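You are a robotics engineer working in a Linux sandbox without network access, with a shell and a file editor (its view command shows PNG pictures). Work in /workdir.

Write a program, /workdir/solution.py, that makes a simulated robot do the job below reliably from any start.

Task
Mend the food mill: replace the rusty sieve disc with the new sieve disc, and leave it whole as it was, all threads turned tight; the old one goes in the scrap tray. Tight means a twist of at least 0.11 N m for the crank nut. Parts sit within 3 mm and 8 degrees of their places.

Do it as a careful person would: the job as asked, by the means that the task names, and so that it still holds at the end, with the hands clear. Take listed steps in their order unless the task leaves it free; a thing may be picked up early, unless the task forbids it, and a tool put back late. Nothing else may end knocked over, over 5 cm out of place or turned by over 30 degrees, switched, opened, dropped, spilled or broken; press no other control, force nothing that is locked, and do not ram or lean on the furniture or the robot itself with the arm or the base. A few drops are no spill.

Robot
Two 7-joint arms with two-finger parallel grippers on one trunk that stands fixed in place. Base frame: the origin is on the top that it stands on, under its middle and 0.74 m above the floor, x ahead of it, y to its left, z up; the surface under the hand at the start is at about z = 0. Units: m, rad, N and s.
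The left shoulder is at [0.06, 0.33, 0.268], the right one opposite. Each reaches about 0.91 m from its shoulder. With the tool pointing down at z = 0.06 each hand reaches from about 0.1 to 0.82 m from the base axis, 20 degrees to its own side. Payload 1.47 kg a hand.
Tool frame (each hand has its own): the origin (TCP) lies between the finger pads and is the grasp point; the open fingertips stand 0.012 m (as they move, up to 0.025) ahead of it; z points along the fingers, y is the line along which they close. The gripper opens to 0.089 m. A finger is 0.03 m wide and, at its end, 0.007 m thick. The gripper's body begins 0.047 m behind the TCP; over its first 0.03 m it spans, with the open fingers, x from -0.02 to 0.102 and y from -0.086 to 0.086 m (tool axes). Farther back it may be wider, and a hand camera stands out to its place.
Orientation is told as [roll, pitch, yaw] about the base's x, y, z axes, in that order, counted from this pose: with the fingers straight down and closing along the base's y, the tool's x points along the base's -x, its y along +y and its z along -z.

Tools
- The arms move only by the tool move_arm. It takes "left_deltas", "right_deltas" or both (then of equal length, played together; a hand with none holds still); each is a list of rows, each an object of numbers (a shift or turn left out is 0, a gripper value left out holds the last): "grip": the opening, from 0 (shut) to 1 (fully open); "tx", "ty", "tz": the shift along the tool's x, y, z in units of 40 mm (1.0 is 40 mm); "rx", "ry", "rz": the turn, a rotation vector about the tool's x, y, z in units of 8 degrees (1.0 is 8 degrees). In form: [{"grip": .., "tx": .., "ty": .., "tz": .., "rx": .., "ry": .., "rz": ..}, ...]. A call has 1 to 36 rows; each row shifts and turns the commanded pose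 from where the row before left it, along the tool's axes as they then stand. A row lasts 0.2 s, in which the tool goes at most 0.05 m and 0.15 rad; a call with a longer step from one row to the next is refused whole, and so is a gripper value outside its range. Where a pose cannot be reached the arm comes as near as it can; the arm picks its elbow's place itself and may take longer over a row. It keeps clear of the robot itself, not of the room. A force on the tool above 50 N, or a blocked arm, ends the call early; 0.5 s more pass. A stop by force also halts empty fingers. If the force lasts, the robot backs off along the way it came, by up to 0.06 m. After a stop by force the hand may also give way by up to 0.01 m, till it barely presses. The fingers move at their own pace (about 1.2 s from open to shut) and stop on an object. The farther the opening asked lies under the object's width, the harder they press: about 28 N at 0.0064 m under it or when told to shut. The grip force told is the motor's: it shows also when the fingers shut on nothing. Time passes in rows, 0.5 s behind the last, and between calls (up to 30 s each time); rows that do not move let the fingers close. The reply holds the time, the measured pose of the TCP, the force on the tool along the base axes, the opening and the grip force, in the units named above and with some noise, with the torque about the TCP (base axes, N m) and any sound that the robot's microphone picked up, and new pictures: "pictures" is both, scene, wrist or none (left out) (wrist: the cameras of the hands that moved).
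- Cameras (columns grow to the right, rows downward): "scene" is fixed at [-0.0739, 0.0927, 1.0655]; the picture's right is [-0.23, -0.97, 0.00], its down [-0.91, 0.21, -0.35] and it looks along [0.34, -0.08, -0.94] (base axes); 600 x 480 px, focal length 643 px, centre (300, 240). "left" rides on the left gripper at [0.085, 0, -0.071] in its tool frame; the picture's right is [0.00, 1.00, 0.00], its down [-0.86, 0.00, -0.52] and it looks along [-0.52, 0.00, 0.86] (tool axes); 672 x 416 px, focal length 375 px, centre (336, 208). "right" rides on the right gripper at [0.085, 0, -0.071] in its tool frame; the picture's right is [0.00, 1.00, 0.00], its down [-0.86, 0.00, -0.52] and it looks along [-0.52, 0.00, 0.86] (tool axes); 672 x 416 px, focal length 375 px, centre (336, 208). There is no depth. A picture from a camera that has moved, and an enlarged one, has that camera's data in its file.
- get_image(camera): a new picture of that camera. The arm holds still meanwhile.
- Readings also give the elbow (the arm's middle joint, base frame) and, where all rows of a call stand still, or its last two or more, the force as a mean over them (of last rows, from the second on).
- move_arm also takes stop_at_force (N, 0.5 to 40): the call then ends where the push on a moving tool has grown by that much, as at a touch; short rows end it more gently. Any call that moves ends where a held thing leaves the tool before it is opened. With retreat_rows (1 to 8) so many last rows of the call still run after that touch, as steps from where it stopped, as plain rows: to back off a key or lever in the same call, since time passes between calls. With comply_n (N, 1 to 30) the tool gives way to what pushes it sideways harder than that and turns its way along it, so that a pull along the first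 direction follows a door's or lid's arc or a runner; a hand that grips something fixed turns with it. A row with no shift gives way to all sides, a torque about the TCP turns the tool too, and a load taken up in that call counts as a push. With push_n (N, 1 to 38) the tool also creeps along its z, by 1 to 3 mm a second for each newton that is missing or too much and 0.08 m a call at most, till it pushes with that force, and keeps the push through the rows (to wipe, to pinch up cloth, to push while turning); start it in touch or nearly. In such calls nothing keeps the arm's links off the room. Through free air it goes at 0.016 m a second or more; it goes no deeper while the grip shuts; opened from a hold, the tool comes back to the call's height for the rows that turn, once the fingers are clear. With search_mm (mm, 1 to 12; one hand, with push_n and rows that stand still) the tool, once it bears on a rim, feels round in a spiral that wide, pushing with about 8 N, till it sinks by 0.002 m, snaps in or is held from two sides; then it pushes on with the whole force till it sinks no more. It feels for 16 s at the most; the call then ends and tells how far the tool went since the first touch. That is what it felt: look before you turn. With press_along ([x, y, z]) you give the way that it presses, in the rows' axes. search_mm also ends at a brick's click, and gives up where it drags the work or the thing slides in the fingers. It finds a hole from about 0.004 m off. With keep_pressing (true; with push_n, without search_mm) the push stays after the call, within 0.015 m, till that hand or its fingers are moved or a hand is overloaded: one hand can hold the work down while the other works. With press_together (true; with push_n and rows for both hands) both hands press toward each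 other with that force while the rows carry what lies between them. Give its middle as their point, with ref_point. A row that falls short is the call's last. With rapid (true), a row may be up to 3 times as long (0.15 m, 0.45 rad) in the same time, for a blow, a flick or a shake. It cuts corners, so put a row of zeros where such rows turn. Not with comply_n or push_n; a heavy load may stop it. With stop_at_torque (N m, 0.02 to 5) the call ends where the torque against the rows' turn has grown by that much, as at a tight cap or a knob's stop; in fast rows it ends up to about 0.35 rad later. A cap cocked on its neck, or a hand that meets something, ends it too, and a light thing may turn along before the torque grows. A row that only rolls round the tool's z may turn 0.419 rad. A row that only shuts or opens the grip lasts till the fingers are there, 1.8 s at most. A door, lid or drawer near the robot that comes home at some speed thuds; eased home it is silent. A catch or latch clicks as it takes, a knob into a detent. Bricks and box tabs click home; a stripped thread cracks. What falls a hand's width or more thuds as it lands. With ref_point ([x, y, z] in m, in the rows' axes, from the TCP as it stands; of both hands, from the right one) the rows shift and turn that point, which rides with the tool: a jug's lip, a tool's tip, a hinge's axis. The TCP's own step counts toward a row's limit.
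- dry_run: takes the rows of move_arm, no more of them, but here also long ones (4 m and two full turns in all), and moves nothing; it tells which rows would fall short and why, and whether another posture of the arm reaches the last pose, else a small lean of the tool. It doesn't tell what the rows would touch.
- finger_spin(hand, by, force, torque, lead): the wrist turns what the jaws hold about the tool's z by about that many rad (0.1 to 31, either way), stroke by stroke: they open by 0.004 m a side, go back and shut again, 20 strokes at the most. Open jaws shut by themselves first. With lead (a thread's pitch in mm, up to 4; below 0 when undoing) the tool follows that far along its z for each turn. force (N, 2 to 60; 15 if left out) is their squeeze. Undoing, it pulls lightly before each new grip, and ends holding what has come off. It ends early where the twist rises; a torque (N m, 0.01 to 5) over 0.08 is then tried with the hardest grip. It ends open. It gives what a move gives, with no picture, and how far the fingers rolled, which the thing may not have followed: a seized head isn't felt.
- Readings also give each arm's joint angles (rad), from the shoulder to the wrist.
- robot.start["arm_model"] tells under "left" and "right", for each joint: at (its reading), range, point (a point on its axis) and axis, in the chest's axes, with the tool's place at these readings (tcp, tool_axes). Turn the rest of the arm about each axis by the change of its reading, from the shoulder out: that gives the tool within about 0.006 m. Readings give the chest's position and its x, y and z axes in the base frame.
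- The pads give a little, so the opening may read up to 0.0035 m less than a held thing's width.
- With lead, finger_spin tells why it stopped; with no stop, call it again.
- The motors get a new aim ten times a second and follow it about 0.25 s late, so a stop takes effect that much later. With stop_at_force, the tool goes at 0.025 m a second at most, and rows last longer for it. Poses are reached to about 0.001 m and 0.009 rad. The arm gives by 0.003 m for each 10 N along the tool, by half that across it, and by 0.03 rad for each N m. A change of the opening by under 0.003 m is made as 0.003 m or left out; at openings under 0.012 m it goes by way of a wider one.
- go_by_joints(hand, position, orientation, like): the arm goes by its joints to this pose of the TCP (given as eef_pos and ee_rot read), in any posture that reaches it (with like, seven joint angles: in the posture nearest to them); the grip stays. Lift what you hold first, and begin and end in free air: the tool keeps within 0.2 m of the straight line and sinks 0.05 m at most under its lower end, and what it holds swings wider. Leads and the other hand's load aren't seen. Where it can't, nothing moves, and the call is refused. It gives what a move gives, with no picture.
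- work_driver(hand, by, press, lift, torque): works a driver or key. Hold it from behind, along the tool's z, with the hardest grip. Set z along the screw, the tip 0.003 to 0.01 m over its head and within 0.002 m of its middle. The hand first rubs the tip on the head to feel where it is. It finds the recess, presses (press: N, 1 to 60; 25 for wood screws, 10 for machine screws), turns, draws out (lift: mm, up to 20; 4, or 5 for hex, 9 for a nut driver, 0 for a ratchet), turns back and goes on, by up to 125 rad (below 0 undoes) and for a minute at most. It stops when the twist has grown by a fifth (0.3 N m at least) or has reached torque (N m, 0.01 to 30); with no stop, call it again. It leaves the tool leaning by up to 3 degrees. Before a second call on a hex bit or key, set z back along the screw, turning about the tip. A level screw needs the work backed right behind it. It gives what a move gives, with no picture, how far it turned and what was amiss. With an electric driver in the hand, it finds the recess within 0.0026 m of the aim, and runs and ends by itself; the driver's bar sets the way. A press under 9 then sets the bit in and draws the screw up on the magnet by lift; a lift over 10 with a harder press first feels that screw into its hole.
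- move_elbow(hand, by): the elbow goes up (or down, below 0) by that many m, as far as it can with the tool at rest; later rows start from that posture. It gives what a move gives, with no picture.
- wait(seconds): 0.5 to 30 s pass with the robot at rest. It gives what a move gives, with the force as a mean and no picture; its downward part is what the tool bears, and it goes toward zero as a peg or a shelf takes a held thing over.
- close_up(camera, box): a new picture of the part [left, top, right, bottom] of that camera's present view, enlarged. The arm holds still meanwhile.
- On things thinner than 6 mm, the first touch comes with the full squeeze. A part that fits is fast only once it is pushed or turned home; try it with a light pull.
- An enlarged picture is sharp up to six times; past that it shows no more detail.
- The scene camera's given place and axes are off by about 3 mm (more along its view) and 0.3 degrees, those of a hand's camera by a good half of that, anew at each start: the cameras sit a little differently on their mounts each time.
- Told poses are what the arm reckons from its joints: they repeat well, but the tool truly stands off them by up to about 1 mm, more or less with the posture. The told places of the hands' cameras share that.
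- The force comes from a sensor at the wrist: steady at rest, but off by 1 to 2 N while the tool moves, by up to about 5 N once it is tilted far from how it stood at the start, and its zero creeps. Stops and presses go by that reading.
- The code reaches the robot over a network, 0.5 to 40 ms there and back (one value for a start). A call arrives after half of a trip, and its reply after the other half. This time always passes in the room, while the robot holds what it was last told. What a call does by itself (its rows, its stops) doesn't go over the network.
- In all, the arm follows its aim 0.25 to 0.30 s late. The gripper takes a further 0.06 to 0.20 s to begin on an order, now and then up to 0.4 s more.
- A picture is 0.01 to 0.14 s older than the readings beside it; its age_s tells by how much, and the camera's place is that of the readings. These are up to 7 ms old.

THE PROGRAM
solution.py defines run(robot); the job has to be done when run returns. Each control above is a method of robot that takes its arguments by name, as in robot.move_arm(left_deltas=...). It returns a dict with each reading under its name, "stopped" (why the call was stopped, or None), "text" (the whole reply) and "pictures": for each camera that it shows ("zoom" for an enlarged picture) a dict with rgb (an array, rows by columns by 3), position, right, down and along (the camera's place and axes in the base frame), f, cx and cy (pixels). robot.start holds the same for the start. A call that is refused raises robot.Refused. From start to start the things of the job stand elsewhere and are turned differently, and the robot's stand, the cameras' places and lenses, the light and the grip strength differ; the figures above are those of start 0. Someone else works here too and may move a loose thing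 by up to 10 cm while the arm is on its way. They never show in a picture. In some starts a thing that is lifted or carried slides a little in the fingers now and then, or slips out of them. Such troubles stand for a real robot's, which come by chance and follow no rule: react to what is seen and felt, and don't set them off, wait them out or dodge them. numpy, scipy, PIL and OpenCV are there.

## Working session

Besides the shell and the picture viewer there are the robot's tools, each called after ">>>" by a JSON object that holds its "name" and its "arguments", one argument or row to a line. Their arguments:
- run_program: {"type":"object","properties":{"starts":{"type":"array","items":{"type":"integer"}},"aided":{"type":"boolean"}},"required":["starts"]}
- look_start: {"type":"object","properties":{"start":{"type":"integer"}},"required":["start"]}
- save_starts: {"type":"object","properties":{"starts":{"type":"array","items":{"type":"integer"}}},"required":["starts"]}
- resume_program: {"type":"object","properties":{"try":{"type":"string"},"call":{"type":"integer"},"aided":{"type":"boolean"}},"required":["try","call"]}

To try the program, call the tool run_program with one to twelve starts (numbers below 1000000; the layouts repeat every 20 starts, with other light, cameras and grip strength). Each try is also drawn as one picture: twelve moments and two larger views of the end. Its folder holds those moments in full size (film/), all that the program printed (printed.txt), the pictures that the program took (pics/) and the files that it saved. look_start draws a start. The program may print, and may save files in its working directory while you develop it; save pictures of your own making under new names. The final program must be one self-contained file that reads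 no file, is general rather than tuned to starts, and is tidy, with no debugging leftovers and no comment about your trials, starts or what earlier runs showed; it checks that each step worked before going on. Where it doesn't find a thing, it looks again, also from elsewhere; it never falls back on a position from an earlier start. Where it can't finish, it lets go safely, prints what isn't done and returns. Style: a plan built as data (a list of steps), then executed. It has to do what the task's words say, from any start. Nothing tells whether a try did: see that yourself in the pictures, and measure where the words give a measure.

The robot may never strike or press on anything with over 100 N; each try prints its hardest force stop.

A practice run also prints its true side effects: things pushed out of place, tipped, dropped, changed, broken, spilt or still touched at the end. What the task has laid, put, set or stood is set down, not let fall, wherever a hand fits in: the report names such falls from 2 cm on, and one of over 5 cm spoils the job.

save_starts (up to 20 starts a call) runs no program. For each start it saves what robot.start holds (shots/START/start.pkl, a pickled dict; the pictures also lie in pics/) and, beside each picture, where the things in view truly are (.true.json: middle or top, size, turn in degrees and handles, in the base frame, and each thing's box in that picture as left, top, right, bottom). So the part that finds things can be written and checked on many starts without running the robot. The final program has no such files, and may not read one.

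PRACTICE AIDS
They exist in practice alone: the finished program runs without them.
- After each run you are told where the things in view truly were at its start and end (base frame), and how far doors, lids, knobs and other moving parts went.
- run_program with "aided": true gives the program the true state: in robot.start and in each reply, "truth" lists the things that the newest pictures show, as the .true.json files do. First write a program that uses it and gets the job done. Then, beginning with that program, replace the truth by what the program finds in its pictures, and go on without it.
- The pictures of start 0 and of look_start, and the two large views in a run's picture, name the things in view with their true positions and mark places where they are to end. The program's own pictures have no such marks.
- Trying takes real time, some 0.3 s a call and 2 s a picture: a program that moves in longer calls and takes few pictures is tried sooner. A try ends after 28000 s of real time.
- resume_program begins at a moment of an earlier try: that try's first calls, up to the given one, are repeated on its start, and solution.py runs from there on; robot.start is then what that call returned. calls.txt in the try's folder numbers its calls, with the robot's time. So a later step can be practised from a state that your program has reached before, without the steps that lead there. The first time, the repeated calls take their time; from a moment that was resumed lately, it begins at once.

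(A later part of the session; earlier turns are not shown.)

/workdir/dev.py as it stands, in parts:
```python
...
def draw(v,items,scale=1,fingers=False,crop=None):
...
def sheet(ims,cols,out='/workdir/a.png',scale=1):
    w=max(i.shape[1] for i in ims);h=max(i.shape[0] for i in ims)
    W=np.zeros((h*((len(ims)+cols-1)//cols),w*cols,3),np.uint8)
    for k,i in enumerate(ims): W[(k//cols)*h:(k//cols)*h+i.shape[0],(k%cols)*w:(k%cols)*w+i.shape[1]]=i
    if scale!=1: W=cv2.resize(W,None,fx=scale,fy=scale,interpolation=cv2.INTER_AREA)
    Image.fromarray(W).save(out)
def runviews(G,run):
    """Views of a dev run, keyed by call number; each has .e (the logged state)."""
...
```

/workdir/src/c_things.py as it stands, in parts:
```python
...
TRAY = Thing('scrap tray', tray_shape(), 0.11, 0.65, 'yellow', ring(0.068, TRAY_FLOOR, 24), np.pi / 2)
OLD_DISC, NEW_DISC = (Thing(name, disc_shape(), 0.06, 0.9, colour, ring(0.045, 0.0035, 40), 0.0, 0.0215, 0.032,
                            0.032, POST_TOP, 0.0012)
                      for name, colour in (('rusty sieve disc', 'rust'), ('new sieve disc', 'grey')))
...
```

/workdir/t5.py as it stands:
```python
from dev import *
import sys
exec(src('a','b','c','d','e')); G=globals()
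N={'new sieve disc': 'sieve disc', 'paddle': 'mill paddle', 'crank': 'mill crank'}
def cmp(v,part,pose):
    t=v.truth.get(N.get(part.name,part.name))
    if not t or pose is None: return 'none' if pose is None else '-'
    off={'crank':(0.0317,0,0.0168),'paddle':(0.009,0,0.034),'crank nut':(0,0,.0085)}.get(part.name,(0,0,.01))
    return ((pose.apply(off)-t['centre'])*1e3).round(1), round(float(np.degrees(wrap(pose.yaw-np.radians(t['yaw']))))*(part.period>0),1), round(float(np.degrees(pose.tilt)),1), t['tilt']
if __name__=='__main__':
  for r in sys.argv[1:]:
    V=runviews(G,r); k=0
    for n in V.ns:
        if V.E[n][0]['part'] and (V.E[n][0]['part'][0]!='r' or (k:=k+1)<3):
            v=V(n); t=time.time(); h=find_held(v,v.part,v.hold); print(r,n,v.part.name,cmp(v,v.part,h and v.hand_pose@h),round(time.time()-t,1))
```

>>> {"name": "run_program", "arguments": {
  "starts": [0,3,1],
  "aided": true
}}

```text
start 0: the program ran to its end; ended at 291 s after 117 calls; force stops 0; side effects: mill crank is still touched; picture: runs/017_start0/film.png
truly, at the start (base frame, m): food mill bowl middle [0.265, -0.015, 0.059], turned -142.0 degrees; sieve disc middle [0.349, -0.301, 0.01], turned -163.0 degrees; mill paddle middle [0.212, -0.045, 0.07], turned -142.0 degrees; mill crank middle [0.193, -0.059, 0.11], turned -142.0 degrees; crank nut middle [0.219, -0.04, 0.117], turned -142.0 degrees; rusty sieve disc middle [0.219, -0.04, 0.042], turned -142.0 degrees; scrap tray inside top [0.3, 0.27, 0.004], turned -90.0 degrees; leaflet middle [0.572, -0.148, 0.133], turned -88.0 degrees; scrap tray middle [0.3, 0.27, 0.01], turned -90.0 degrees
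truly, at the end (base frame, m): food mill bowl middle [0.263, -0.013, 0.059], turned -139.0 degrees; sieve disc middle [0.349, -0.301, 0.01], turned -163.0 degrees; mill paddle middle [0.225, -0.046, 0.07], turned -37.0 degrees; mill crank middle [0.44, 0.03, 0.023], turned 23.0 degrees; crank nut middle [0.37, -0.181, 0.009], turned 58.0 degrees; rusty sieve disc middle [0.218, -0.04, 0.042], turned -139.0 degrees; scrap tray inside top [0.3, 0.27, 0.004], turned -90.0 degrees; leaflet middle [0.58, -0.15, 0.133], turned -90.0 degrees; scrap tray middle [0.3, 0.27, 0.01], turned -90.0 degrees
  [84 205s]    truth crank err mm [ 22.5 -35.9   6.3] yaw -10.0 78.0 tilt 0.5 9 at [0.519, 0.211, 0.09]
  [84 205s] ground 87 87
lift the crank off and lay it aside: the crank did not come to stand
  [87 216s] ===== lift the crank off and lay it aside
  [87 216s] spot [0.12 0.15 0.  ] 0.9944
  [90 221s] held crank 0.4149 [ -5.7   0.9 -23.8] [-2.4  2.8  0. ] 2.4949 | 0.4303 [  5.1   0.8 -33.3] [-3.5 -2.6  0. ] 0.0537
  [90 221s]    truth crank err mm [41.2  5.3  5.7] yaw 55.2 141.0 tilt 0.3 9 at [0.098, 0.171, 0.091]
  [90 221s] ground 87 87
lift the crank off and lay it aside: the crank did not come to stand
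  [93 231s] ===== lift the crank off and lay it aside
  [93 231s] spot [ 0.4  -0.09  0.  ] 1.023
  [97 244s] held crank 0.4432 [ -5.2   0.8 -23.8] [-2.4  3.   0. ] 2.5798 | 0.4157 [  7.3   0.2 -34.3] [-4.5 -4.2  0. ] 5.6128
  [97 244s]    truth crank err mm [31.7 26.5  6. ] yaw 89.1 172.0 tilt 0.4 8 at [0.368, -0.084, 0.09]
  [97 244s] ground 86 86
lift the crank off and lay it aside: the crank did not come to stand
  [99 248s] ===== let go safely
  [99 248s] spot [ 0.3  -0.19  0.  ] 1.3134
  [103 255s] held crank 0.4972 [ -5.2   0.8 -23.8] [-2.5  2.9 -0. ] -0.006 | 0.5082 [  6.9   0.5 -34.2] [-4.2 -2.4  0. ] 5.0497
  [103 255s]    truth crank err mm [26.3 32.7  5.6] yaw 101.6 -175.0 tilt 0.4 8 at [0.268, -0.192, 0.092]
  [103 255s] ground 87 84
let go safely: the crank did not come to stand
  [106 265s] ===== let go safely
  [106 265s] spot [0.24 0.12 0.  ] 1.3958
  [109 272s] held crank 0.4381 [ -5.    0.4 -23.8] [-2.2  3.1 -0. ] 3.1029 | 0.4462 [ -4.2   0.5 -24.7] [-2.4  3.1 -0. ] 0.6459
  [109 272s]    truth crank err mm [-39.   -5.3   5.6] yaw -119.9 -40.0 tilt 0.3 8 at [0.263, 0.098, 0.091]
  [109 272s] ground 86 85
let go safely: the crank did not come to stand
  [112 282s] ===== let go safely
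  [112 282s] spot [0.41 0.02 0.  ] 1.419
  [115 287s] held crank 0.4323 [ -5.9   0.5 -23.6] [-2.4  3.3  0. ] -4.5425 | 0.4125 [ -4.9   0.4 -25. ] [-2.4  3.6 -0. ] -4.9502
  [115 287s]    truth crank err mm [-14.5 -38.6   6.2] yaw -61.5 23.0 tilt 0.7 9 at [0.439, 0.031, 0.091]
  [115 287s] ground 86 83
let go safely: the crank did not come to stand
Not done: lift the crank off and lay it aside; lift the paddle out and lay it aside; put the rusty disc in the scrap tray; put the new disc in; put the paddle back; put the crank back; start the crank nut on its thread; turn the crank nut tight; check that the mill is whole; take the hands clear
  [117 291s] end

start 3: the program ran to its end; ended at 578 s after 266 calls; force stops 0; side effects: none; picture: runs/017_start3/film.png
truly, at the start (base frame, m): food mill bowl middle [0.247, -0.044, 0.059], turned -110.0 degrees; sieve disc middle [0.303, -0.353, 0.01], turned -136.0 degrees; mill paddle middle [0.219, -0.097, 0.07], turned -110.0 degrees; mill crank middle [0.211, -0.119, 0.11], turned -110.0 degrees; crank nut middle [0.222, -0.089, 0.117], turned -110.0 degrees; rusty sieve disc middle [0.222, -0.089, 0.042], turned -110.0 degrees; leaflet middle [0.608, -0.1, 0.133], turned -75.0 degrees; scrap tray middle [0.3, 0.27, 0.01], turned -90.0 degrees
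truly, at the end (base frame, m): food mill bowl middle [0.246, -0.043, 0.059], turned -111.0 degrees; sieve disc middle [0.22, -0.088, 0.042], turned -78.0 degrees; mill paddle middle [0.217, -0.095, 0.07], turned -111.0 degrees; mill crank middle [0.208, -0.117, 0.11], turned -113.0 degrees; crank nut middle [0.22, -0.087, 0.117], turned -82.0 degrees; rusty sieve disc middle [0.298, 0.27, 0.014], turned 28.0 degrees; scrap tray inside top [0.3, 0.27, 0.004], turned -90.0 degrees
rim 0.8337 [ 0.2199 -0.0881  0.    ]
  [235 475s] handle 0.7663 -110.2601
  [235 475s]    truth food mill bowl err mm [-0.6  0.2  0. ] yaw -110.3 -110.0 tilt 0.0 0 at [0.246, -0.043, 0.059]
  [239 482s] nut on post [ 0.2202 -0.0882  0.1162] [-0.2, 0.0, 0.3]
  [241 491s] first stroke [ 0.2196 -0.0874  0.1419] [-0.8, -1.6, 6.1] 2.07
  [242 492s] started True [ 0.2196 -0.0874  0.1419] [0.0, 0.6, 0.5]
  [242 492s] ===== turn the crank nut tight
  [244 500s] do 4.97 0.0 False [ 0.2199 -0.0876  0.1419] 0.0 0.0288 2.185
  [246 509s] do 4.937 0.0 False [ 0.2198 -0.088   0.14  ] 0.02 0.03 2.197
  [248 517s] do 4.947 0.0 False [ 0.2201 -0.0878  0.1391] 0.0 0.0295 2.194
  [250 525s] do 4.944 0.0 False [ 0.22   -0.0884  0.1388] 0.02 0.0275 2.203
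  [252 534s] do 4.951 0.0 False [ 0.2199 -0.0888  0.1365] 0.02 0.0295 2.196
  [255 547s] do 0.54 4.313 False [ 0.2197 -0.0883  0.1367] 0.02 0.0295 2.117
  [257 560s] do 0.0 4.858 True [ 0.2192 -0.0876  0.137 ] -0.04 0.0275 0.145
  [258 561s] snug 0.15 0.0275 [-2.7, -4.0, 7.8] [ 0.2192 -0.0876  0.1369] -144.4992
  [259 562s] snug 0.16 0.0275 [-1.9, -3.9, 7.7] [ 0.2193 -0.0875  0.1369] -146.9056
  [260 564s] snug 0.18 0.0275 [-1.9, -3.8, 7.9] [ 0.2193 -0.0875  0.1369] -149.7133
  [261 565s] ===== check that the mill is whole
  [263 567s] rim 0.812 [ 0.219  -0.0874  0.    ]
  [263 567s]    truth food mill bowl err mm [-0.6  0.4  0. ] yaw -110.3 -111.0 tilt 0.0 0 at [0.246, -0.043, 0.059]
  [265 571s] rim 0.8332 [ 0.2193 -0.0874  0.    ]
  [265 571s] handle 0.8667 -111.5262
  [265 571s]    truth food mill bowl err mm [-0.4  0.5  0. ] yaw -111.5 -111.0 tilt 0.0 0 at [0.246, -0.043, 0.059]
  [265 571s] near crank nut 0.6293 [219.1 -87.5 108.9] -111.5262 [ 0.6107 -0.3369  0.    ]
  [265 571s]    truth crank nut err mm [-0.9 -0.5  0.4] yaw -111.5 -82.0 tilt 0.7 0 at [0.22, -0.087, 0.117]
  [265 571s] near crank 0.5945 [219.4 -87.8  94.6] -112.9738 [0.4 1.4 0. ]
  [265 571s]    truth crank err mm [-1.3 -0.3  0.6] yaw -113.0 -113.0 tilt 1.5 1 at [0.208, -0.117, 0.11]
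  [265 571s] near paddle 0.5332 [219.9 -87.3  35.2] -111.9666 [ 0.0514 -0.3428  0.    ]
  [265 571s]    truth paddle err mm [-0.4 -0.7 -0.8] yaw -112.0 -111.0 tilt 0.3 0 at [0.217, -0.095, 0.07]
  [265 571s] near new sieve disc 0.6874 [219.4 -87.7  32.1] 58.3755 [ 0.4001 -0.4801 -0.    ]
  [265 571s]    truth new sieve disc err mm [-0.6  0.3  0.1] yaw 58.4 -78.0 tilt 0.6 0 at [0.22, -0.088, 0.042]
  [265 571s] ===== take the hands clear
The mill is mended.
  [266 578s] end

start 1: the program ran to its end; ended at 573 s after 265 calls; force stops 0; side effects: none; picture: runs/017_start1/film.png
truly, at the start (base frame, m): food mill bowl middle [0.208, -0.015, 0.059], turned -85.0 degrees; sieve disc middle [0.336, -0.268, 0.01], turned 176.0 degrees; mill paddle middle [0.203, -0.075, 0.07], turned -85.0 degrees; mill crank middle [0.206, -0.099, 0.11], turned -85.0 degrees; crank nut middle [0.203, -0.066, 0.117], turned -85.0 degrees; rusty sieve disc middle [0.203, -0.066, 0.042], turned -85.0 degrees; scrap tray inside top [0.3, 0.27, 0.004], turned -90.0 degrees; leaflet middle [0.601, 0.019, 0.133], turned -109.0 degrees; scrap tray middle [0.3, 0.27, 0.01], turned -90.0 degrees
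truly, at the end (base frame, m): food mill bowl middle [0.21, -0.015, 0.059], turned -85.0 degrees; sieve disc middle [0.207, -0.067, 0.042], turned -145.0 degrees; mill paddle middle [0.207, -0.075, 0.07], turned -85.0 degrees; mill crank middle [0.21, -0.098, 0.11], turned -86.0 degrees; crank nut middle [0.206, -0.067, 0.117], turned 80.0 degrees; rusty sieve disc middle [0.298, 0.27, 0.014], turned 47.0 degrees; scrap tray inside top [0.3, 0.27, 0.004], turned -90.0 degrees
.0297 2.199
  [242 516s] do 4.94 0.0 False [ 0.2069 -0.067   0.1368] 0.0 0.0284 2.199
  [244 530s] do 0.718 4.138 False [ 0.207  -0.067   0.1354] -0.03 0.0293 2.114
  [246 542s] do 0.0 4.86 True [ 0.2069 -0.0676  0.1377] -0.09 0.0299 0.058
  [247 543s] snug 0.08 0.0297 [-2.8, -6.5, 9.9] [ 0.207  -0.0675  0.1377] -139.2868
  [248 544s] snug 0.11 0.0297 [-2.1, -5.5, 7.6] [ 0.207  -0.0675  0.1377] -141.694
  [249 545s] snug 0.13 0.0297 [-1.5, -5.8, 7.7] [ 0.2073 -0.0674  0.1376] -144.2143
  [250 546s] snug 0.11 0.0297 [-2.0, -5.5, 7.4] [ 0.2074 -0.0673  0.1376] -146.6777
  [251 547s] snug 0.11 0.0297 [-1.5, -4.6, 7.3] [ 0.2078 -0.0669  0.1374] -149.4842
  [252 548s] snug 0.12 0.0293 [1.7, -3.1, 5.6] [ 0.2081 -0.0667  0.1373] -151.7761
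  [253 550s] snug 0.11 0.0293 [1.4, -3.4, 7.5] [ 0.2086 -0.0664  0.1372] -154.2971
  [254 551s] snug 0.07 0.0288 [3.4, -4.3, 7.7] [ 0.2089 -0.0663  0.1371] -156.7613
  [255 552s] snug -0.01 0.0284 [2.3, -5.1, 10.3] [ 0.209  -0.0665  0.1369] -159.5115
  [256 553s] snug 0.13 0.0279 [3.4, -4.4, 7.7] [ 0.2091 -0.0665  0.1368] -161.8032
  [257 554s] snug 0.16 0.0279 [3.3, -4.2, 7.6] [ 0.2091 -0.0665  0.1368] -164.095
  [258 556s] snug 0.18 0.0279 [2.9, -4.0, 7.9] [ 0.2091 -0.0666  0.1367] -166.7878
  [259 558s] ===== check that the mill is whole
  [262 561s] rim 0.8631 [ 0.208  -0.0674  0.    ]
  [262 561s] handle 0.8937 -84.899
  [262 561s]    truth food mill bowl err mm [ 2.  -0.5 -0. ] yaw -84.9 -85.0 tilt 0.0 0 at [0.21, -0.015, 0.059]
  [264 566s] rim 0.8607 [ 0.2077 -0.0669  0.    ]
  [264 566s]    truth food mill bowl err mm [ 1.7 -0.1 -0. ] yaw -84.9 -85.0 tilt 0.0 0 at [0.21, -0.015, 0.059]
  [264 566s] near crank nut 0.6271 [207.7 -67.3 108.1] -84.899 [-0.3585  0.2023  0.    ]
  [264 566s]    truth crank nut err mm [ 1.7 -0.3 -0.4] yaw -84.9 80.0 tilt 0.4 0 at [0.206, -0.067, 0.117]
  [264 566s] near crank 0.5924 [208.6 -66.7  93.8] -85.8126 [-1.6  1.5 -0. ]
  [264 566s]    truth crank err mm [ 1.4 -0.7 -0.2] yaw -85.8 -86.0 tilt 2.2 1 at [0.21, -0.098, 0.11]
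  [264 566s] near paddle 0.4492 [207.6 -67.1  33.5] -85.4617 [-0.9834 -0.0392 -0.    ]
  [264 566s]    truth paddle err mm [ 1.3 -1.1 -2.5] yaw -85.5 -85.0 tilt 1.0 0 at [0.207, -0.075, 0.07]
  [264 566s] near new sieve disc 0.751 [207.8 -67.4  31.5] 39.0353 [0.3328 0.3399 0.    ]
  [264 566s]    truth new sieve disc err mm [ 0.8 -0.4 -0.5] yaw 39.0 -145.0 tilt 0.5 0 at [0.207, -0.067, 0.042]
  [264 566s] ===== take the hands clear
The mill is mended.
  [265 573s] end
```

```bash
cd /workdir; grep -v "standing scrap\|standing new" runs/017_start0/printed.txt | cut -c1-200 | sed -n 20,90p; for s in 3 1; do echo "#### $s"; grep -v "standing scrap\|standing new\|\] rim\|\] handle\|truth\|undo \|\] do " runs/017_start$s/printed.txt | cut -c1-190 ; done
```

```text
  [18 37s] ===== undo the crank nut and lay it aside
  [20 42s] rim 0.9256 [ 0.2191 -0.039   0.    ]
  [20 42s] handle 0.8746 -141.9184
  [20 42s]    truth food mill bowl err mm [-0.3  0.9 -0. ] yaw -141.9 -142.0 tilt 0.0 0 at [0.265, -0.015, 0.059]
  [24 48s] near crank nut 0.7914 [218.8 -39.3 108.7] -141.9184 [0. 0. 0.]
  [24 48s]    truth crank nut err mm [-0.2  0.7  0.2] yaw -141.9 -142.0 tilt 0.0 0 at [0.219, -0.04, 0.117]
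  [26 52s] loosened [ 0.2178 -0.0388  0.1338] [-4.1, -1.9, 5.8] -0.14
  [28 56s] undo 0.0 True [ 0.2205 -0.0384  0.1346] 0.1346 [3.4, -0.6, 0.4] 0.0278 -2.534
  [31 66s] undo 3.991 True [ 0.2176 -0.0397  0.1383] 0.1385 [-0.2, -0.7, 0.1] 0.0292 -2.436
  [34 76s] undo 9.169 True [ 0.2181 -0.0397  0.1391] 0.1391 [-1.4, -1.0, -0.2] 0.0296 -2.44
  [37 86s] undo 14.352 True [ 0.2191 -0.0386  0.1391] 0.1391 [-1.3, -0.9, -0.4] 0.0278 -2.447
  [40 95s] undo 19.54 True [ 0.2196 -0.0387  0.1411] 0.1411 [0.0, -0.1, -0.3] 0.03 -2.423
  [43 104s] undo 24.702 True [ 0.219  -0.0393  0.1418] 0.1418 [-1.6, -1.5, -0.1] 0.0289 -2.424
  [46 114s] undo 29.864 True [ 0.2199 -0.0389  0.1432] 0.1432 [0.1, -0.1, -0.2] 0.0292 -2.414
  [49 125s] undo 35.04 False [ 0.2187 -0.0389  0.1505] 0.1444 [-0.2, 0.0, -0.4] 0.0296 -2.405
  [50 127s] spot [ 0.37 -0.18  0.  ] 0.3695
  [54 139s] held crank nut 0.6792 [ -0.5   0.7 -27.6] [-0.0849  0.134   0.    ] -0.0 | 0.6679 [  1.1   0.6 -28.9] [-0.0975 -0.8547  0.    ] 0.0
  [54 139s]    truth crank nut err mm [ 0.  -0.4  0.1] yaw 64.9 58.0 tilt 0.4 0 at [0.369, -0.179, 0.088]
  [54 139s] ground 96 96
  [56 144s] contact -0.0
  [59 147s] near crank nut 0.6969 [ 370.1 -180.5    0. ] 64.9646 [0. 0. 0.]
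  [59 147s]    truth crank nut err mm [ 0.1  0.5 -0.5] yaw 65.0 58.0 tilt 0.0 0 at [0.37, -0.181, 0.009]
  [59 147s] ===== lift the crank off and lay it aside
  [62 154s] rim 0.8757 [ 0.2181 -0.0392  0.    ]
  [62 154s]    truth food mill bowl err mm [-0.6  0.1 -0. ] yaw -141.9 -139.0 tilt 0.0 0 at [0.263, -0.012, 0.059]
  [62 154s] near crank 0.3689 [217.3 -41.8  93.6] -134.7447 [-3.3 -2.3 -0. ]
  [62 154s]    truth crank err mm [-49.8  -3.5   5.6] yaw -134.7 -37.0 tilt 4.0 14 at [0.246, -0.061, 0.106]
  [66 160s] near crank 0.4245 [218.4 -40.5  94.7] -126.4796 [-5.7  3.4 -0. ]
  [66 160s]    truth crank err mm [-45.8  -6.7   3.5] yaw -126.5 -37.0 tilt 6.6 14 at [0.246, -0.061, 0.106]
  [69 166s] spot [ 0.24 -0.53  0.  ] 0.6183
  [72 173s] held crank 0.4029 [ -2.4  -0.1 -27.8] [-1.5  4.5  0. ] 8.2772 | 0.4773 [ -5.8  -0.2 -23.3] [-1.8  3.8  0. ] 5.9624
  [72 173s]    truth crank err mm [-38.4 -15.7   7.7] yaw -108.5 -25.0 tilt 1.5 10 at [0.271, -0.541, 0.094]
  [72 173s] ground 88 88
lift the crank off and lay it aside: the crank did not come to stand
  [75 184s] ===== lift the crank off and lay it aside
  [75 184s] spot [ 0.43 -0.44  0.  ] 0.9145
  [78 188s] held crank 0.4347 [ -6.6  -0.1 -23.6] [-2.   3.3  0. ] -0.1894 | 0.4341 [ -6.2  -0.  -24.2] [-1.9  3.5 -0. ] -0.2253
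  [78 188s]    truth crank err mm [ -1.5 -41.1   6.3] yaw -42.7 41.0 tilt 0.6 9 at [0.454, -0.42, 0.09]
  [78 188s] ground 87 87
lift the crank off and lay it aside: the crank did not come to stand
  [81 199s] ===== lift the crank off and lay it aside
  [81 199s] spot [0.51 0.18 0.  ] 0.9866
  [84 205s] held crank 0.4395 [ -6.3   0.9 -23.9] [-2.4  2.6 -0. ] -3.7697 | 0.4319 [  6.8   0.3 -35.1] [-4.1 -4.8 -0. ] -0.9676
  [84 205s]    truth crank err mm [ 22.5 -35.9   6.3] yaw -10.0 78.0 tilt 0.5 9 at [0.519, 0.211, 0.09]
  [84 205s] ground 87 87
lift the crank off and lay it aside: the crank did not come to stand
  [87 216s] ===== lift the crank off and lay it aside
  [87 216s] spot [0.12 0.15 0.  ] 0.9944
  [90 221s] held crank 0.4149 [ -5.7   0.9 -23.8] [-2.4  2.8  0. ] 2.4949 | 0.4303 [  5.1   0.8 -33.3] [-3.5 -2.6  0. ] 0.0537
  [90 221s]    truth crank err mm [41.2  5.3  5.7] yaw 55.2 141.0 tilt 0.3 9 at [0.098, 0.171, 0.091]
  [90 221s] ground 87 87
lift the crank off and lay it aside: the crank did not come to stand
  [93 231s] ===== lift the crank off and lay it aside
  [93 231s] spot [ 0.4  -0.09  0.  ] 1.023
  [97 244s] held crank 0.4432 [ -5.2   0.8 -23.8] [-2.4  3.   0. ] 2.5798 | 0.4157 [  7.3   0.2 -34.3] [-4.5 -4.2  0. ] 5.6128
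  [97 244s]    truth crank err mm [31.7 26.5  6. ] yaw 89.1 172.0 tilt 0.4 8 at [0.368, -0.084, 0.09]
  [97 244s] ground 86 86
lift the crank off and lay it aside: the crank did not come to stand
  [99 248s] ===== let go safely
  [99 248s] spot [ 0.3  -0.19  0.  ] 1.3134
  [103 255s] held crank 0.4972 [ -5.2   0.8 -23.8] [-2.5  2.9 -0. ] -0.006 | 0.5082 [  6.9   0.5 -34.2] [-4.2 -2.4  0. ] 5.0497
  [103 255s]    truth crank err mm [26.3 32.7  5.6] yaw 101.6 -175.0 tilt 0.4 8 at [0.268, -0.192, 0.092]
  [103 255s] ground 87 84
let go safely: the crank did not come to stand
  [106 265s] ===== let go safely
  [106 265s] spot [0.24 0.12 0.  ] 1.3958
  [109 272s] held crank 0.4381 [ -5.    0.4 -23.8] [-2.2  3.1 -0. ] 3.1029 | 0.4462 [ -4.2   0.5 -24.7] [-2.4  3.1 -0. ] 0.6459
  [109 272s]    truth crank err mm [-39.   -5.3   5.6] yaw -119.9 -40.0 tilt 0.3 8 at [0.263, 0.098, 0.091]
  [109 272s] ground 86 85
let go safely: the crank did not come to stand
  [112 282s] ===== let go safely
#### 3
  [0 0s] ===== find the mill, the tray and the new disc
  [10 19s] ===== note how the mill is built
  [18 37s] mount right [ 0.3 -2.1  3. ] [-0.0345  0.0937  0.    ] [0.88, 0.85, 0.88, 0.95]
  [18 37s] crank 0.5967 [ 0.2212 -0.0892  0.094 ] -110.2581
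  [18 37s] paddle [0.66, 0.24, 0.24, 0.28]
  [24 48s] near crank nut 0.7545 [221.3 -88.9 108.7] -109.8204 [0. 0. 0.]
  [26 52s] loosened [ 0.2214 -0.0887  0.137 ] [-2.8, -4.3, 8.1] -0.03
  [50 127s] spot [ 0.4  -0.22  0.  ] 0.2719
  [54 137s] held crank nut 0.8151 [ -0.1   0.2 -27.4] [ 0.  -1.3  0. ] -0.0 | 0.8116 [ -0.6   0.2 -27. ] [ 0.  -1.1  0. ] -0.0
  [54 137s] ground 96 96
  [56 142s] contact -0.0001
  [59 145s] near crank nut 0.6631 [ 400.3 -220.8    0. ] 114.3673 [0. 0. 0.]
  [59 145s] ===== lift the crank off and lay it aside
  [62 152s] near crank 0.7786 [221.3 -87.   97.6] -106.9108 [ 0.1 13.3  0. ]
  [66 158s] near crank 0.8124 [221.2 -87.9  96.9] -107.0065 [ 0.3 13.7  0. ]
  [69 164s] spot [ 0.47 -0.42  0.  ] 0.4764
  [72 170s] held crank 0.7507 [ -0.9   0.4 -28.2] [ 0.3  1.8 -0. ] -0.1803 | 0.7577 [ -0.4   0.4 -28.7] [0.2 2.4 0. ] -0.2359
  [72 170s] ground 86 86
  [74 175s] contact 0.0005
  [77 178s] near crank 0.7721 [ 469.7 -419.8    0. ] 158.5998 [0. 0. 0.]
  [77 178s] ===== lift the paddle out and lay it aside
  [84 190s] near paddle 0.6437 [220.8 -87.   36. ] -106.6577 [ 0.  0. -0.]
  [86 197s] spot [0.17 0.11 0.  ] 0.4805
  [89 202s] held paddle 0.6174 [ -0.7  -0.4 -64.4] [ 0.092  -0.3806  0.    ] 0.504 | 0.6123 [ -1.2  -0.4 -64.1] [-0.0217 -0.329   0.    ] -0.143
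  [89 202s] ground 71 71
  [91 207s] contact 0.0003
  [94 210s] near paddle 0.6423 [170.8 109.5   0. ] -45.2537 [ 0.  0. -0.]
  [94 210s] ===== put the rusty disc in the scrap tray
  [105 240s] mount left [-0.8  0.  -3.8] [-0.0176  0.1004 -0.    ] [0.87, 0.92, 0.95, 0.85]
  [110 251s] near rusty sieve disc 0.4941 [221.1 -87.1  32. ] -109.6654 [0. 0. 0.]
  [115 263s] held rusty sieve disc 0.6938 [ -1.   -0.8 -40.1] [-0.1035 -0.1817  0.    ] 0.0001 | 0.6931 [ -1.   -0.8 -40.1] [-0.1007 -0.1921 -0.    ] 0.0001
  [117 265s] held rusty sieve disc 0.5872 [ -1.1  -0.6 -39.9] [ 0.0531 -0.1514  0.    ] -0.0002 | 0.5864 [ -1.2  -0.6 -39.9] [ 0.056  -0.1335 -0.    ] -0.0002
  [131 290s] held rusty sieve disc 0.5689 [ -1.3   0.3 -39.8] [ 0.4113 -0.1939 -0.    ] -0.0005 | 0.4972 [ -2.1  -0.  -38.8] [ 0.3057  0.185  -0.    ] -0.0005
  [145 315s] held rusty sieve disc 0.6717 [ -1.1   0.7 -40. ] [ 0.2698 -0.5014  0.    ] 0.0013 | 0.671 [ -1.    0.7 -40.1] [ 0.2625 -0.5559  0.    ] 0.0016
  [159 340s] held rusty sieve disc 0.7039 [  1.    0.9 -40. ] [ 0.4 -2.1  0. ] 0.0033 | 0.7044 [  1.    0.9 -40. ] [ 0.4 -2.2 -0. ] 0.0034
  [161 345s] contact 0.0002
  [164 348s] near rusty sieve disc 0.7184 [296.4 270.5   4. ] 16.1625 [0. 0. 0.]
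  [164 348s] ===== put the new disc in
  [173 365s] near new sieve disc 0.763 [ 302.9 -352.6    0. ] 0.0 [0. 0. 0.]
  [178 374s] held new sieve disc 0.7949 [ -0.5  -0.3 -31.7] [-0.0721  0.3177  0.    ] 0.0 | 0.7943 [ -0.5  -0.3 -31.7] [-0.0692  0.3419  0.    ] -0.0008
  [180 377s] enter [ 0.2203 -0.0888  0.1542] [ 0.22   -0.0887  0.0637]
  [182 384s] down 0.0009 [-0.3, 0.1, -0.3]
  [185 387s] near new sieve disc 0.7639 [219.9 -88.1  31.7] 60.2363 [0.3487 0.054  0.    ]
  [185 387s] ===== put the paddle back
  [188 392s] standing paddle [(0.64, array([0.171, 0.109, 0.   ]), 1.0)]
  [191 396s] near paddle 0.6436 [171.  109.2   0. ] -44.775 [ 0.  0. -0.]
  [195 403s] held paddle 0.6486 [  0.1  -0.4 -64.4] [-0.083   0.4425 -0.    ] 0.3765 | 0.6461 [  0.   -0.4 -64.3] [-0.0741  0.4158  0.    ] 0.4335
  [196 407s] enter [ 0.2205 -0.0876  0.1692] [ 0.2206 -0.0875  0.1004]
  [199 414s] down -0.0002 [-0.4, 0.1, 0.6]
  [202 417s] near paddle 0.6125 [221.  -87.   37.7] -107.6137 [ 0.1524 -0.1593 -0.    ]
  [202 417s] ===== put the crank back
  [205 423s] standing crank [(0.78, array([ 0.47, -0.42,  0.  ]), 1.0)]
  [208 428s] near crank 0.813 [ 469.5 -419.9    0. ] 158.7174 [ 0.  0. -0.]
  [212 436s] held crank 0.6146 [ -0.   -0.9 -28. ] [-0.0732 -0.1081 -0.    ] -1.2975 | 0.6254 [ -0.5  -0.9 -28.2] [-0.1  3.6  0. ] 0.4124
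  [212 436s] near paddle 0.6005 [220.5 -87.3  36. ] -107.5475 [ 0.  0. -0.]
  [219 447s] enter [ 0.2213 -0.0874  0.1364] [ 0.2213 -0.0876  0.122 ]
  [222 452s] down 0.0 [-0.6, 0.0, 0.7]
  [225 455s] near crank 0.7127 [220.4 -89.3  94.4] -108.2517 [-0.9 11.1  0. ]
  [225 455s] ===== start the crank nut on its thread
  [228 460s] standing crank nut [(0.68, array([ 0.4  , -0.221,  0.   ]), 1.0)]
  [231 465s] near crank nut 0.673 [ 399.8 -220.9    0. ] 114.3673 [0. 0. 0.]
  [235 475s] held crank nut 0.7241 [ -0.3   0.  -26.9] [0.5935 0.1917 0.    ] 0.0008 | 0.7354 [  0.5  -0.  -27.6] [1.2 0.1 0. ] 0.0023
  [239 482s] nut on post [ 0.2202 -0.0882  0.1162] [-0.2, 0.0, 0.3]
  [241 491s] first stroke [ 0.2196 -0.0874  0.1419] [-0.8, -1.6, 6.1] 2.07
  [242 492s] started True [ 0.2196 -0.0874  0.1419] [0.0, 0.6, 0.5]
  [242 492s] ===== turn the crank nut tight
  [258 561s] snug 0.15 0.0275 [-2.7, -4.0, 7.8] [ 0.2192 -0.0876  0.1369] -144.4992
  [259 562s] snug 0.16 0.0275 [-1.9, -3.9, 7.7] [ 0.2193 -0.0875  0.1369] -146.9056
  [260 564s] snug 0.18 0.0275 [-1.9, -3.8, 7.9] [ 0.2193 -0.0875  0.1369] -149.7133
  [261 565s] ===== check that the mill is whole
  [265 571s] near crank nut 0.6293 [219.1 -87.5 108.9] -111.5262 [ 0.6107 -0.3369  0.    ]
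  [265 571s] near crank 0.5945 [219.4 -87.8  94.6] -112.9738 [0.4 1.4 0. ]
  [265 571s] near paddle 0.5332 [219.9 -87.3  35.2] -111.9666 [ 0.0514 -0.3428  0.    ]
  [265 571s] near new sieve disc 0.6874 [219.4 -87.7  32.1] 58.3755 [ 0.4001 -0.4801 -0.    ]
  [265 571s] ===== take the hands clear
The mill is mended.
  [266 578s] end
#### 1
  [0 0s] ===== find the mill, the tray and the new disc
  [10 18s] ===== note how the mill is built
  [18 37s] mount right [ 1.5 -0.7 -1.8] [-0.0827 -0.1729 -0.    ] [0.86, 0.83, 0.85, 0.95]
  [18 37s] crank 0.617 [ 0.2044 -0.0672  0.094 ] -85.7161
  [18 37s] paddle [0.71, 0.27, 0.24, 0.28]
  [24 49s] near crank nut 0.7992 [204.9 -67.6 108.7] -85.6058 [0. 0. 0.]
  [26 53s] loosened [ 0.2051 -0.0664  0.1357] [-2.8, -4.7, 9.9] -0.02
  [50 128s] spot [0.38 0.07 0.  ] 0.271
  [53 132s] held crank nut 0.6582 [ -0.8   0.5 -27.6] [-0.0716  0.0922  0.    ] -0.0 | 0.6582 [ -0.4   0.4 -27.9] [-0.0752 -0.1515  0.    ] 0.0
  [53 132s] ground 96 96
  [55 137s] contact 0.0003
  [58 140s] near crank nut 0.6542 [379.9  70.4   0. ] -34.6035 [ 0.  0. -0.]
  [58 140s] ===== lift the crank off and lay it aside
  [61 145s] near crank 0.7465 [206.1 -64.7  97.4] -80.9073 [ 0.6 13.5  0. ]
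  [67 154s] near crank 0.7704 [205.7 -65.2  96.6] -80.3854 [ 0.2 14.  -0. ]
  [69 159s] spot [ 0.5  -0.35  0.  ] 0.4319
  [72 164s] held crank 0.7354 [ -1.3   1.1 -28.3] [-0.281   0.2051 -0.    ] 1.0647 | 0.5011 [  4.5   0.8 -33.1] [-0.8 -4.  -0. ] 3.4756
  [72 164s] ground 84 84
  [74 169s] contact 0.0
  [77 172s] near crank 0.824 [ 500.7 -349.3    0. ] -138.7572 [0. 0. 0.]
  [77 172s] ===== lift the paddle out and lay it aside
  [84 185s] near paddle 0.5947 [205.9 -64.6  36. ] -78.1836 [ 0.  0. -0.]
  [86 192s] spot [ 0.33 -0.43  0.  ] 0.4346
  [89 198s] held paddle 0.579 [ -1.7   0.2 -64.9] [-0.1486  0.0788 -0.    ] -0.655 | 0.5627 [ -1.9   0.4 -67.2] [-0.1  3.   0. ] 0.6192
  [89 198s] ground 71 68
  [91 203s] contact 0.0002
  [94 206s] near paddle 0.7222 [ 330.2 -430.5    0. ] -161.3784 [0. 0. 0.]
  [94 206s] ===== put the rusty disc in the scrap tray
  [104 230s] mount left [-0.8 -0.3 -3. ] [0.111  0.0485 0.    ] [0.87, 0.94, 0.95, 0.84]
  [110 243s] near rusty sieve disc 0.5765 [206.4 -66.4  32. ] -84.7616 [0. 0. 0.]
  [115 254s] held rusty sieve disc 0.7015 [ -0.3   0.7 -39.9] [ 0.1718 -0.2066 -0.    ] 0.0005 | 0.6517 [  0.4   0.4 -40.2] [ 0.4573 -0.2514  0.    ] 0.0005
  [117 256s] held rusty sieve disc 0.6494 [  0.2   0.9 -39.8] [ 0.2924 -0.0421 -0.    ] -0.0005 | 0.6253 [  1.1   0.8 -40.3] [ 0.4311 -0.1093  0.    ] -0.0006
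  [131 282s] held rusty sieve disc 0.5899 [ -0.3   0.1 -39.7] [-0.1062  0.3287  0.    ] -0.0008 | 0.5354 [ -1.3   0.4 -38.3] [ 0.5992  0.4471 -0.    ] -0.0014
  [145 307s] held rusty sieve disc 0.6137 [  0.3  -0.4 -39.8] [-0.257  0.393 -0.   ] -0.0004 | 0.6592 [ -0.2  -0.7 -39.5] [-0.0177  0.1002 -0.    ] 0.0
  [147 311s] contact 0.0001
  [150 314s] near rusty sieve disc 0.721 [298.4 268.7   4. ] 47.6486 [0. 0. 0.]
  [150 314s] ===== put the new disc in
  [159 332s] near new sieve disc 0.8408 [ 337.9 -268.2    0. ] 0.0 [0. 0. 0.]
  [163 339s] held new sieve disc 0.706 [  0.1   0.7 -31.7] [-0.2013  0.1069 -0.    ] -0.0002 | 0.7457 [ -0.2   1.  -31.7] [ 0.0615  0.3109 -0.    ] -0.0009
  [166 344s] enter [ 0.2059 -0.0661  0.1538] [ 0.2063 -0.0662  0.0637]
  [168 351s] down 0.0003 [0.4, 0.0, -0.7]
  [171 354s] near new sieve disc 0.7644 [207.2 -67.6  31.6] 39.1727 [0.1577 0.348  0.    ]
  [171 354s] ===== put the paddle back
  [174 360s] standing paddle [(0.76, array([ 0.33 , -0.431,  0.   ]), 1.0)]
  [178 366s] near paddle 0.6957 [ 329.4 -431.3    0. ] -161.3403 [0. 0. 0.]
  [182 374s] held paddle 0.6469 [ -0.2   0.4 -64.5] [ 0.1308  0.7234 -0.    ] -0.7506 | 0.6421 [  0.    0.5 -64.8] [0.2439 0.7871 0.    ] -0.6054
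  [184 380s] enter [ 0.2069 -0.0666  0.1688] [ 0.2066 -0.0664  0.1005]
  [187 386s] down -0.0003 [-0.5, 0.0, 4.4]
  [190 390s] near paddle 0.5623 [207.6 -67.7  36.2] -82.0705 [-0.2115 -0.475  -0.    ]
  [190 390s] ===== put the crank back
  [193 396s] standing crank [(0.82, array([ 0.501, -0.349,  0.   ]), 1.0)]
put the crank back: the hand met something on its way down to the crank
  [195 404s] ===== put the crank back
  [197 406s] standing crank [(0.13, array([ 0.496, -0.358,  0.   ]), 0.0), (0.65, array([ 0.55 , -0.336,  0.   ]), 1.0)]
  [201 412s] standing crank [(0.82, array([ 0.55 , -0.336,  0.   ]), 1.0)]
  [205 418s] near crank 0.8445 [ 550.1 -336.2    0. ] -133.9974 [ 0.  0. -0.]
  [209 426s] held crank 0.6968 [  1.4   1.2 -28.2] [-0.4102  0.26    0.    ] 0.2586 | 0.6381 [ -1.    0.7 -26.4] [-0.4  4.   0. ] -0.9701
  [209 426s] near paddle 0.5777 [207.2 -66.6  36. ] -82.02 [0. 0. 0.]
  [211 431s] enter [ 0.2058 -0.0654  0.1362] [ 0.2056 -0.0653  0.1222]
  [214 436s] down -0.0007 [1.0, -0.2, 3.4]
  [217 439s] near crank 0.7105 [207.3 -67.1  95. ] -82.2762 [0.6 8.8 0. ]
  [217 439s] ===== start the crank nut on its thread
  [220 444s] standing crank nut [(0.69, array([0.38, 0.07, 0.  ]), 1.0)]
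  [223 449s] near crank nut 0.5808 [380.6  70.1   0. ] -34.6035 [ 0.  0. -0.]
  [227 458s] held crank nut 0.7475 [  1.4  -0.2 -27.2] [-0.5255 -0.0776  0.    ] -0.0012 | 0.7451 [  1.3  -0.2 -27.1] [-0.5372 -0.0846 -0.    ] -0.0012
  [229 462s] nut on post [ 0.2071 -0.067   0.1156] [0.1, -0.9, -0.2]
  [231 471s] first stroke [ 0.2077 -0.0677  0.1415] [-1.2, 0.7, 4.0] 2.094
  [232 472s] started True [ 0.2077 -0.0676  0.1416] [0.4, 0.4, 0.3]
  [232 472s] ===== turn the crank nut tight
  [247 543s] snug 0.08 0.0297 [-2.8, -6.5, 9.9] [ 0.207  -0.0675  0.1377] -139.2868
  [248 544s] snug 0.11 0.0297 [-2.1, -5.5, 7.6] [ 0.207  -0.0675  0.1377] -141.694
  [249 545s] snug 0.13 0.0297 [-1.5, -5.8, 7.7] [ 0.2073 -0.0674  0.1376] -144.2143
  [250 546s] snug 0.11 0.0297 [-2.0, -5.5, 7.4] [ 0.2074 -0.0673  0.1376] -146.6777
  [251 547s] snug 0.11 0.0297 [-1.5, -4.6, 7.3] [ 0.2078 -0.0669  0.1374] -149.4842
  [252 548s] snug 0.12 0.0293 [1.7, -3.1, 5.6] [ 0.2081 -0.0667  0.1373] -151.7761
  [253 550s] snug 0.11 0.0293 [1.4, -3.4, 7.5] [ 0.2086 -0.0664  0.1372] -154.2971
  [254 551s] snug 0.07 0.0288 [3.4, -4.3, 7.7] [ 0.2089 -0.0663  0.1371] -156.7613
  [255 552s] snug -0.01 0.0284 [2.3, -5.1, 10.3] [ 0.209  -0.0665  0.1369] -159.5115
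  [256 553s] snug 0.13 0.0279 [3.4, -4.4, 7.7] [ 0.2091 -0.0665  0.1368] -161.8032
  [257 554s] snug 0.16 0.0279 [3.3, -4.2, 7.6] [ 0.2091 -0.0665  0.1368] -164.095
  [258 556s] snug 0.18 0.0279 [2.9, -4.0, 7.9] [ 0.2091 -0.0666  0.1367] -166.7878
  [259 558s] ===== check that the mill is whole
  [264 566s] near crank nut 0.6271 [207.7 -67.3 108.1] -84.899 [-0.3585  0.2023  0.    ]
  [264 566s] near crank 0.5924 [208.6 -66.7  93.8] -85.8126 [-1.6  1.5 -0. ]
  [264 566s] near paddle 0.4492 [207.6 -67.1  33.5] -85.4617 [-0.9834 -0.0392 -0.    ]
  [264 566s] near new sieve disc 0.751 [207.8 -67.4  31.5] 39.0353 [0.3328 0.3399 0.    ]
  [264 566s] ===== take the hands clear
The mill is mended.
  [265 573s] end
```

View /workdir/runs/017_start0/film.png

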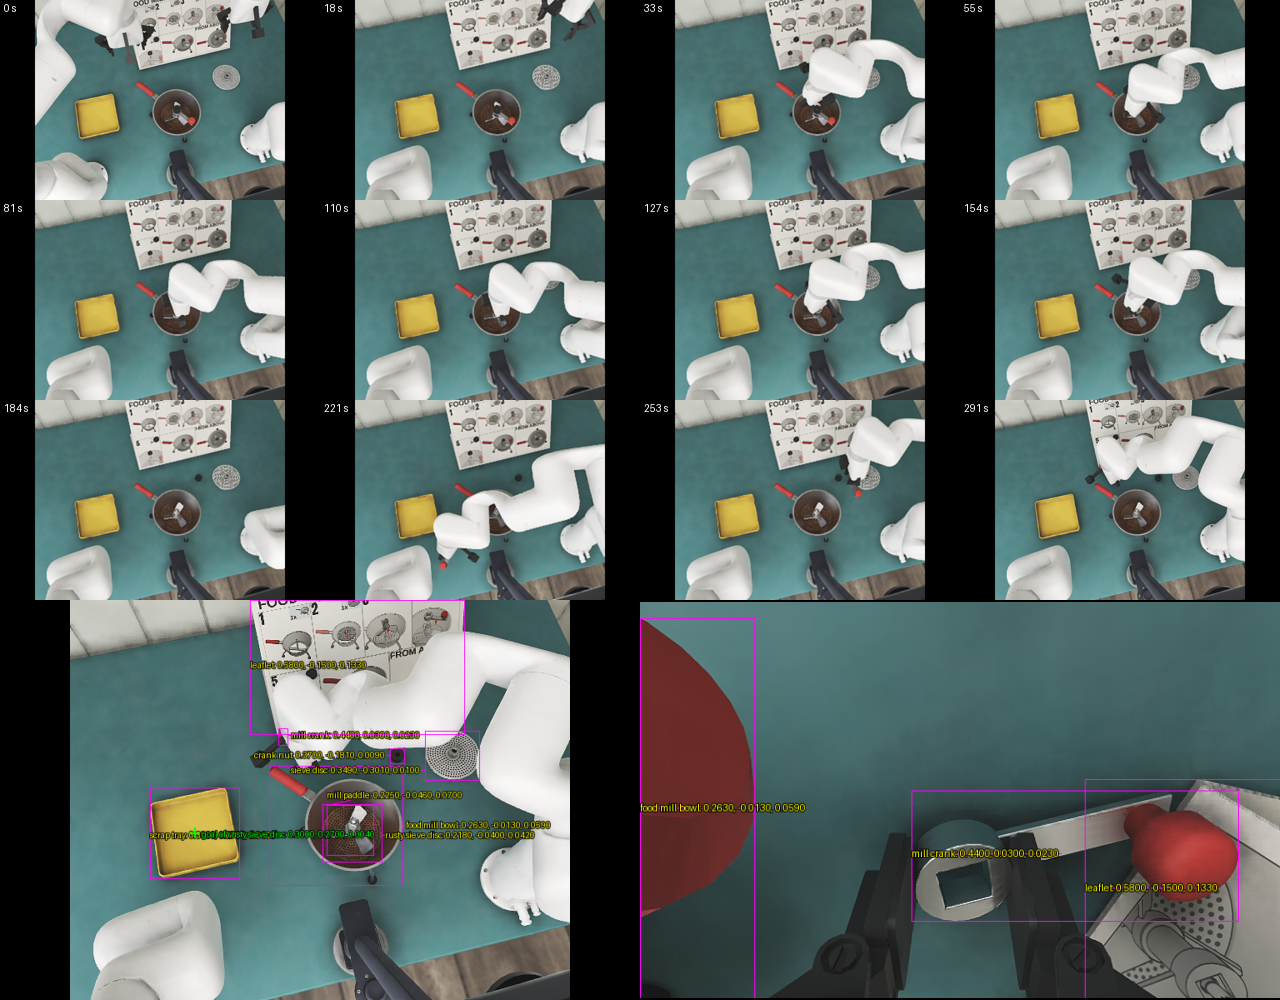

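```bash
cd /workdir && grep "standing scrap" runs/017_start3/printed.txt | sed -n '5,12p' | cut -c1-260; grep "standing scrap" runs/017_start1/printed.txt | sed -n '5,7p;11,12p' | cut -c1-260
cat > t4.py <<'E'
from t5 import *
ims=[]
for r,ns in (('017_start3',(115,117,131)),('017_start1',(115,117,131))):
  V=runviews(G,r)
  for n in ns:
    v=V(n); o=[(OLD_DISC.shape,v.hand_pose@v.hold)]; ims.append(draw(v,[(TRAY.shape,v.lying[TRAY],o)],1,True))
sheet(ims,3)
E
python3 t4.py
```

```text
  [115 263s] standing scrap tray [(0.73, array([0.298, 0.273, 0.   ]), 1.0)]
  [117 265s] standing scrap tray [(0.81, array([0.299, 0.271, 0.   ]), 0.0)]
  [120 269s] standing scrap tray [(0.24, array([0.385, 0.316, 0.   ]), 0.0), (0.18, array([0.22 , 0.201, 0.   ]), 0.0)]
  [122 273s] standing scrap tray [(0.78, array([0.553, 0.033, 0.   ]), 0.0), (0.22, array([0.354, 0.199, 0.   ]), 0.0), (0.21, array([0.347, 0.304, 0.   ]), 0.0), (0.53, array([0.371, 0.663, 0.   ]), 0.0)]
  [124 279s] standing scrap tray [(0.4, array([0.553, 0.03 , 0.   ]), 0.0), (0.4, array([0.231, 0.706, 0.   ]), 0.0), (0.29, array([0.318, 0.414, 0.   ]), 0.0), (0.37, array([0.299, 0.269, 0.   ]), 0.08333333333333333), (0.28, array([0.441, 0.181, 0.   ]), 0.0
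  [126 282s] standing scrap tray [(0.17, array([0.114, 0.657, 0.   ]), 0.0), (0.26, array([0.206, 0.339, 0.   ]), 0.0), (0.33, array([ 0.45 ,  0.158, -0.   ]), 0.0), (0.29, array([0.304, 0.159, 0.   ]), 0.0), (0.24, array([0.284, 0.165, 0.   ]), 0.0)]
  [128 284s] standing scrap tray [(0.64, array([0.302, 0.271, 0.   ]), 0.75), (0.3, array([ 0.204, -0.136, -0.   ]), 0.0)]
  [131 290s] standing scrap tray [(0.89, array([0.301, 0.271, 0.   ]), 0.25)]
  [115 254s] standing scrap tray [(0.76, array([0.3  , 0.272, 0.   ]), 1.0)]
  [117 256s] standing scrap tray [(0.8, array([0.301, 0.272, 0.   ]), 0.0)]
  [120 261s] standing scrap tray [(0.64, array([0.619, 0.154, 0.   ]), 0.0), (0.22, array([0.385, 0.307, 0.   ]), 0.0)]
  [128 276s] standing scrap tray [(0.65, array([ 0.303,  0.268, -0.   ]), 0.7083333333333334), (0.38, array([ 0.166, -0.117, -0.   ]), 0.0)]
  [131 282s] standing scrap tray [(0.87, array([ 0.303,  0.269, -0.   ]), 0.0)]
```

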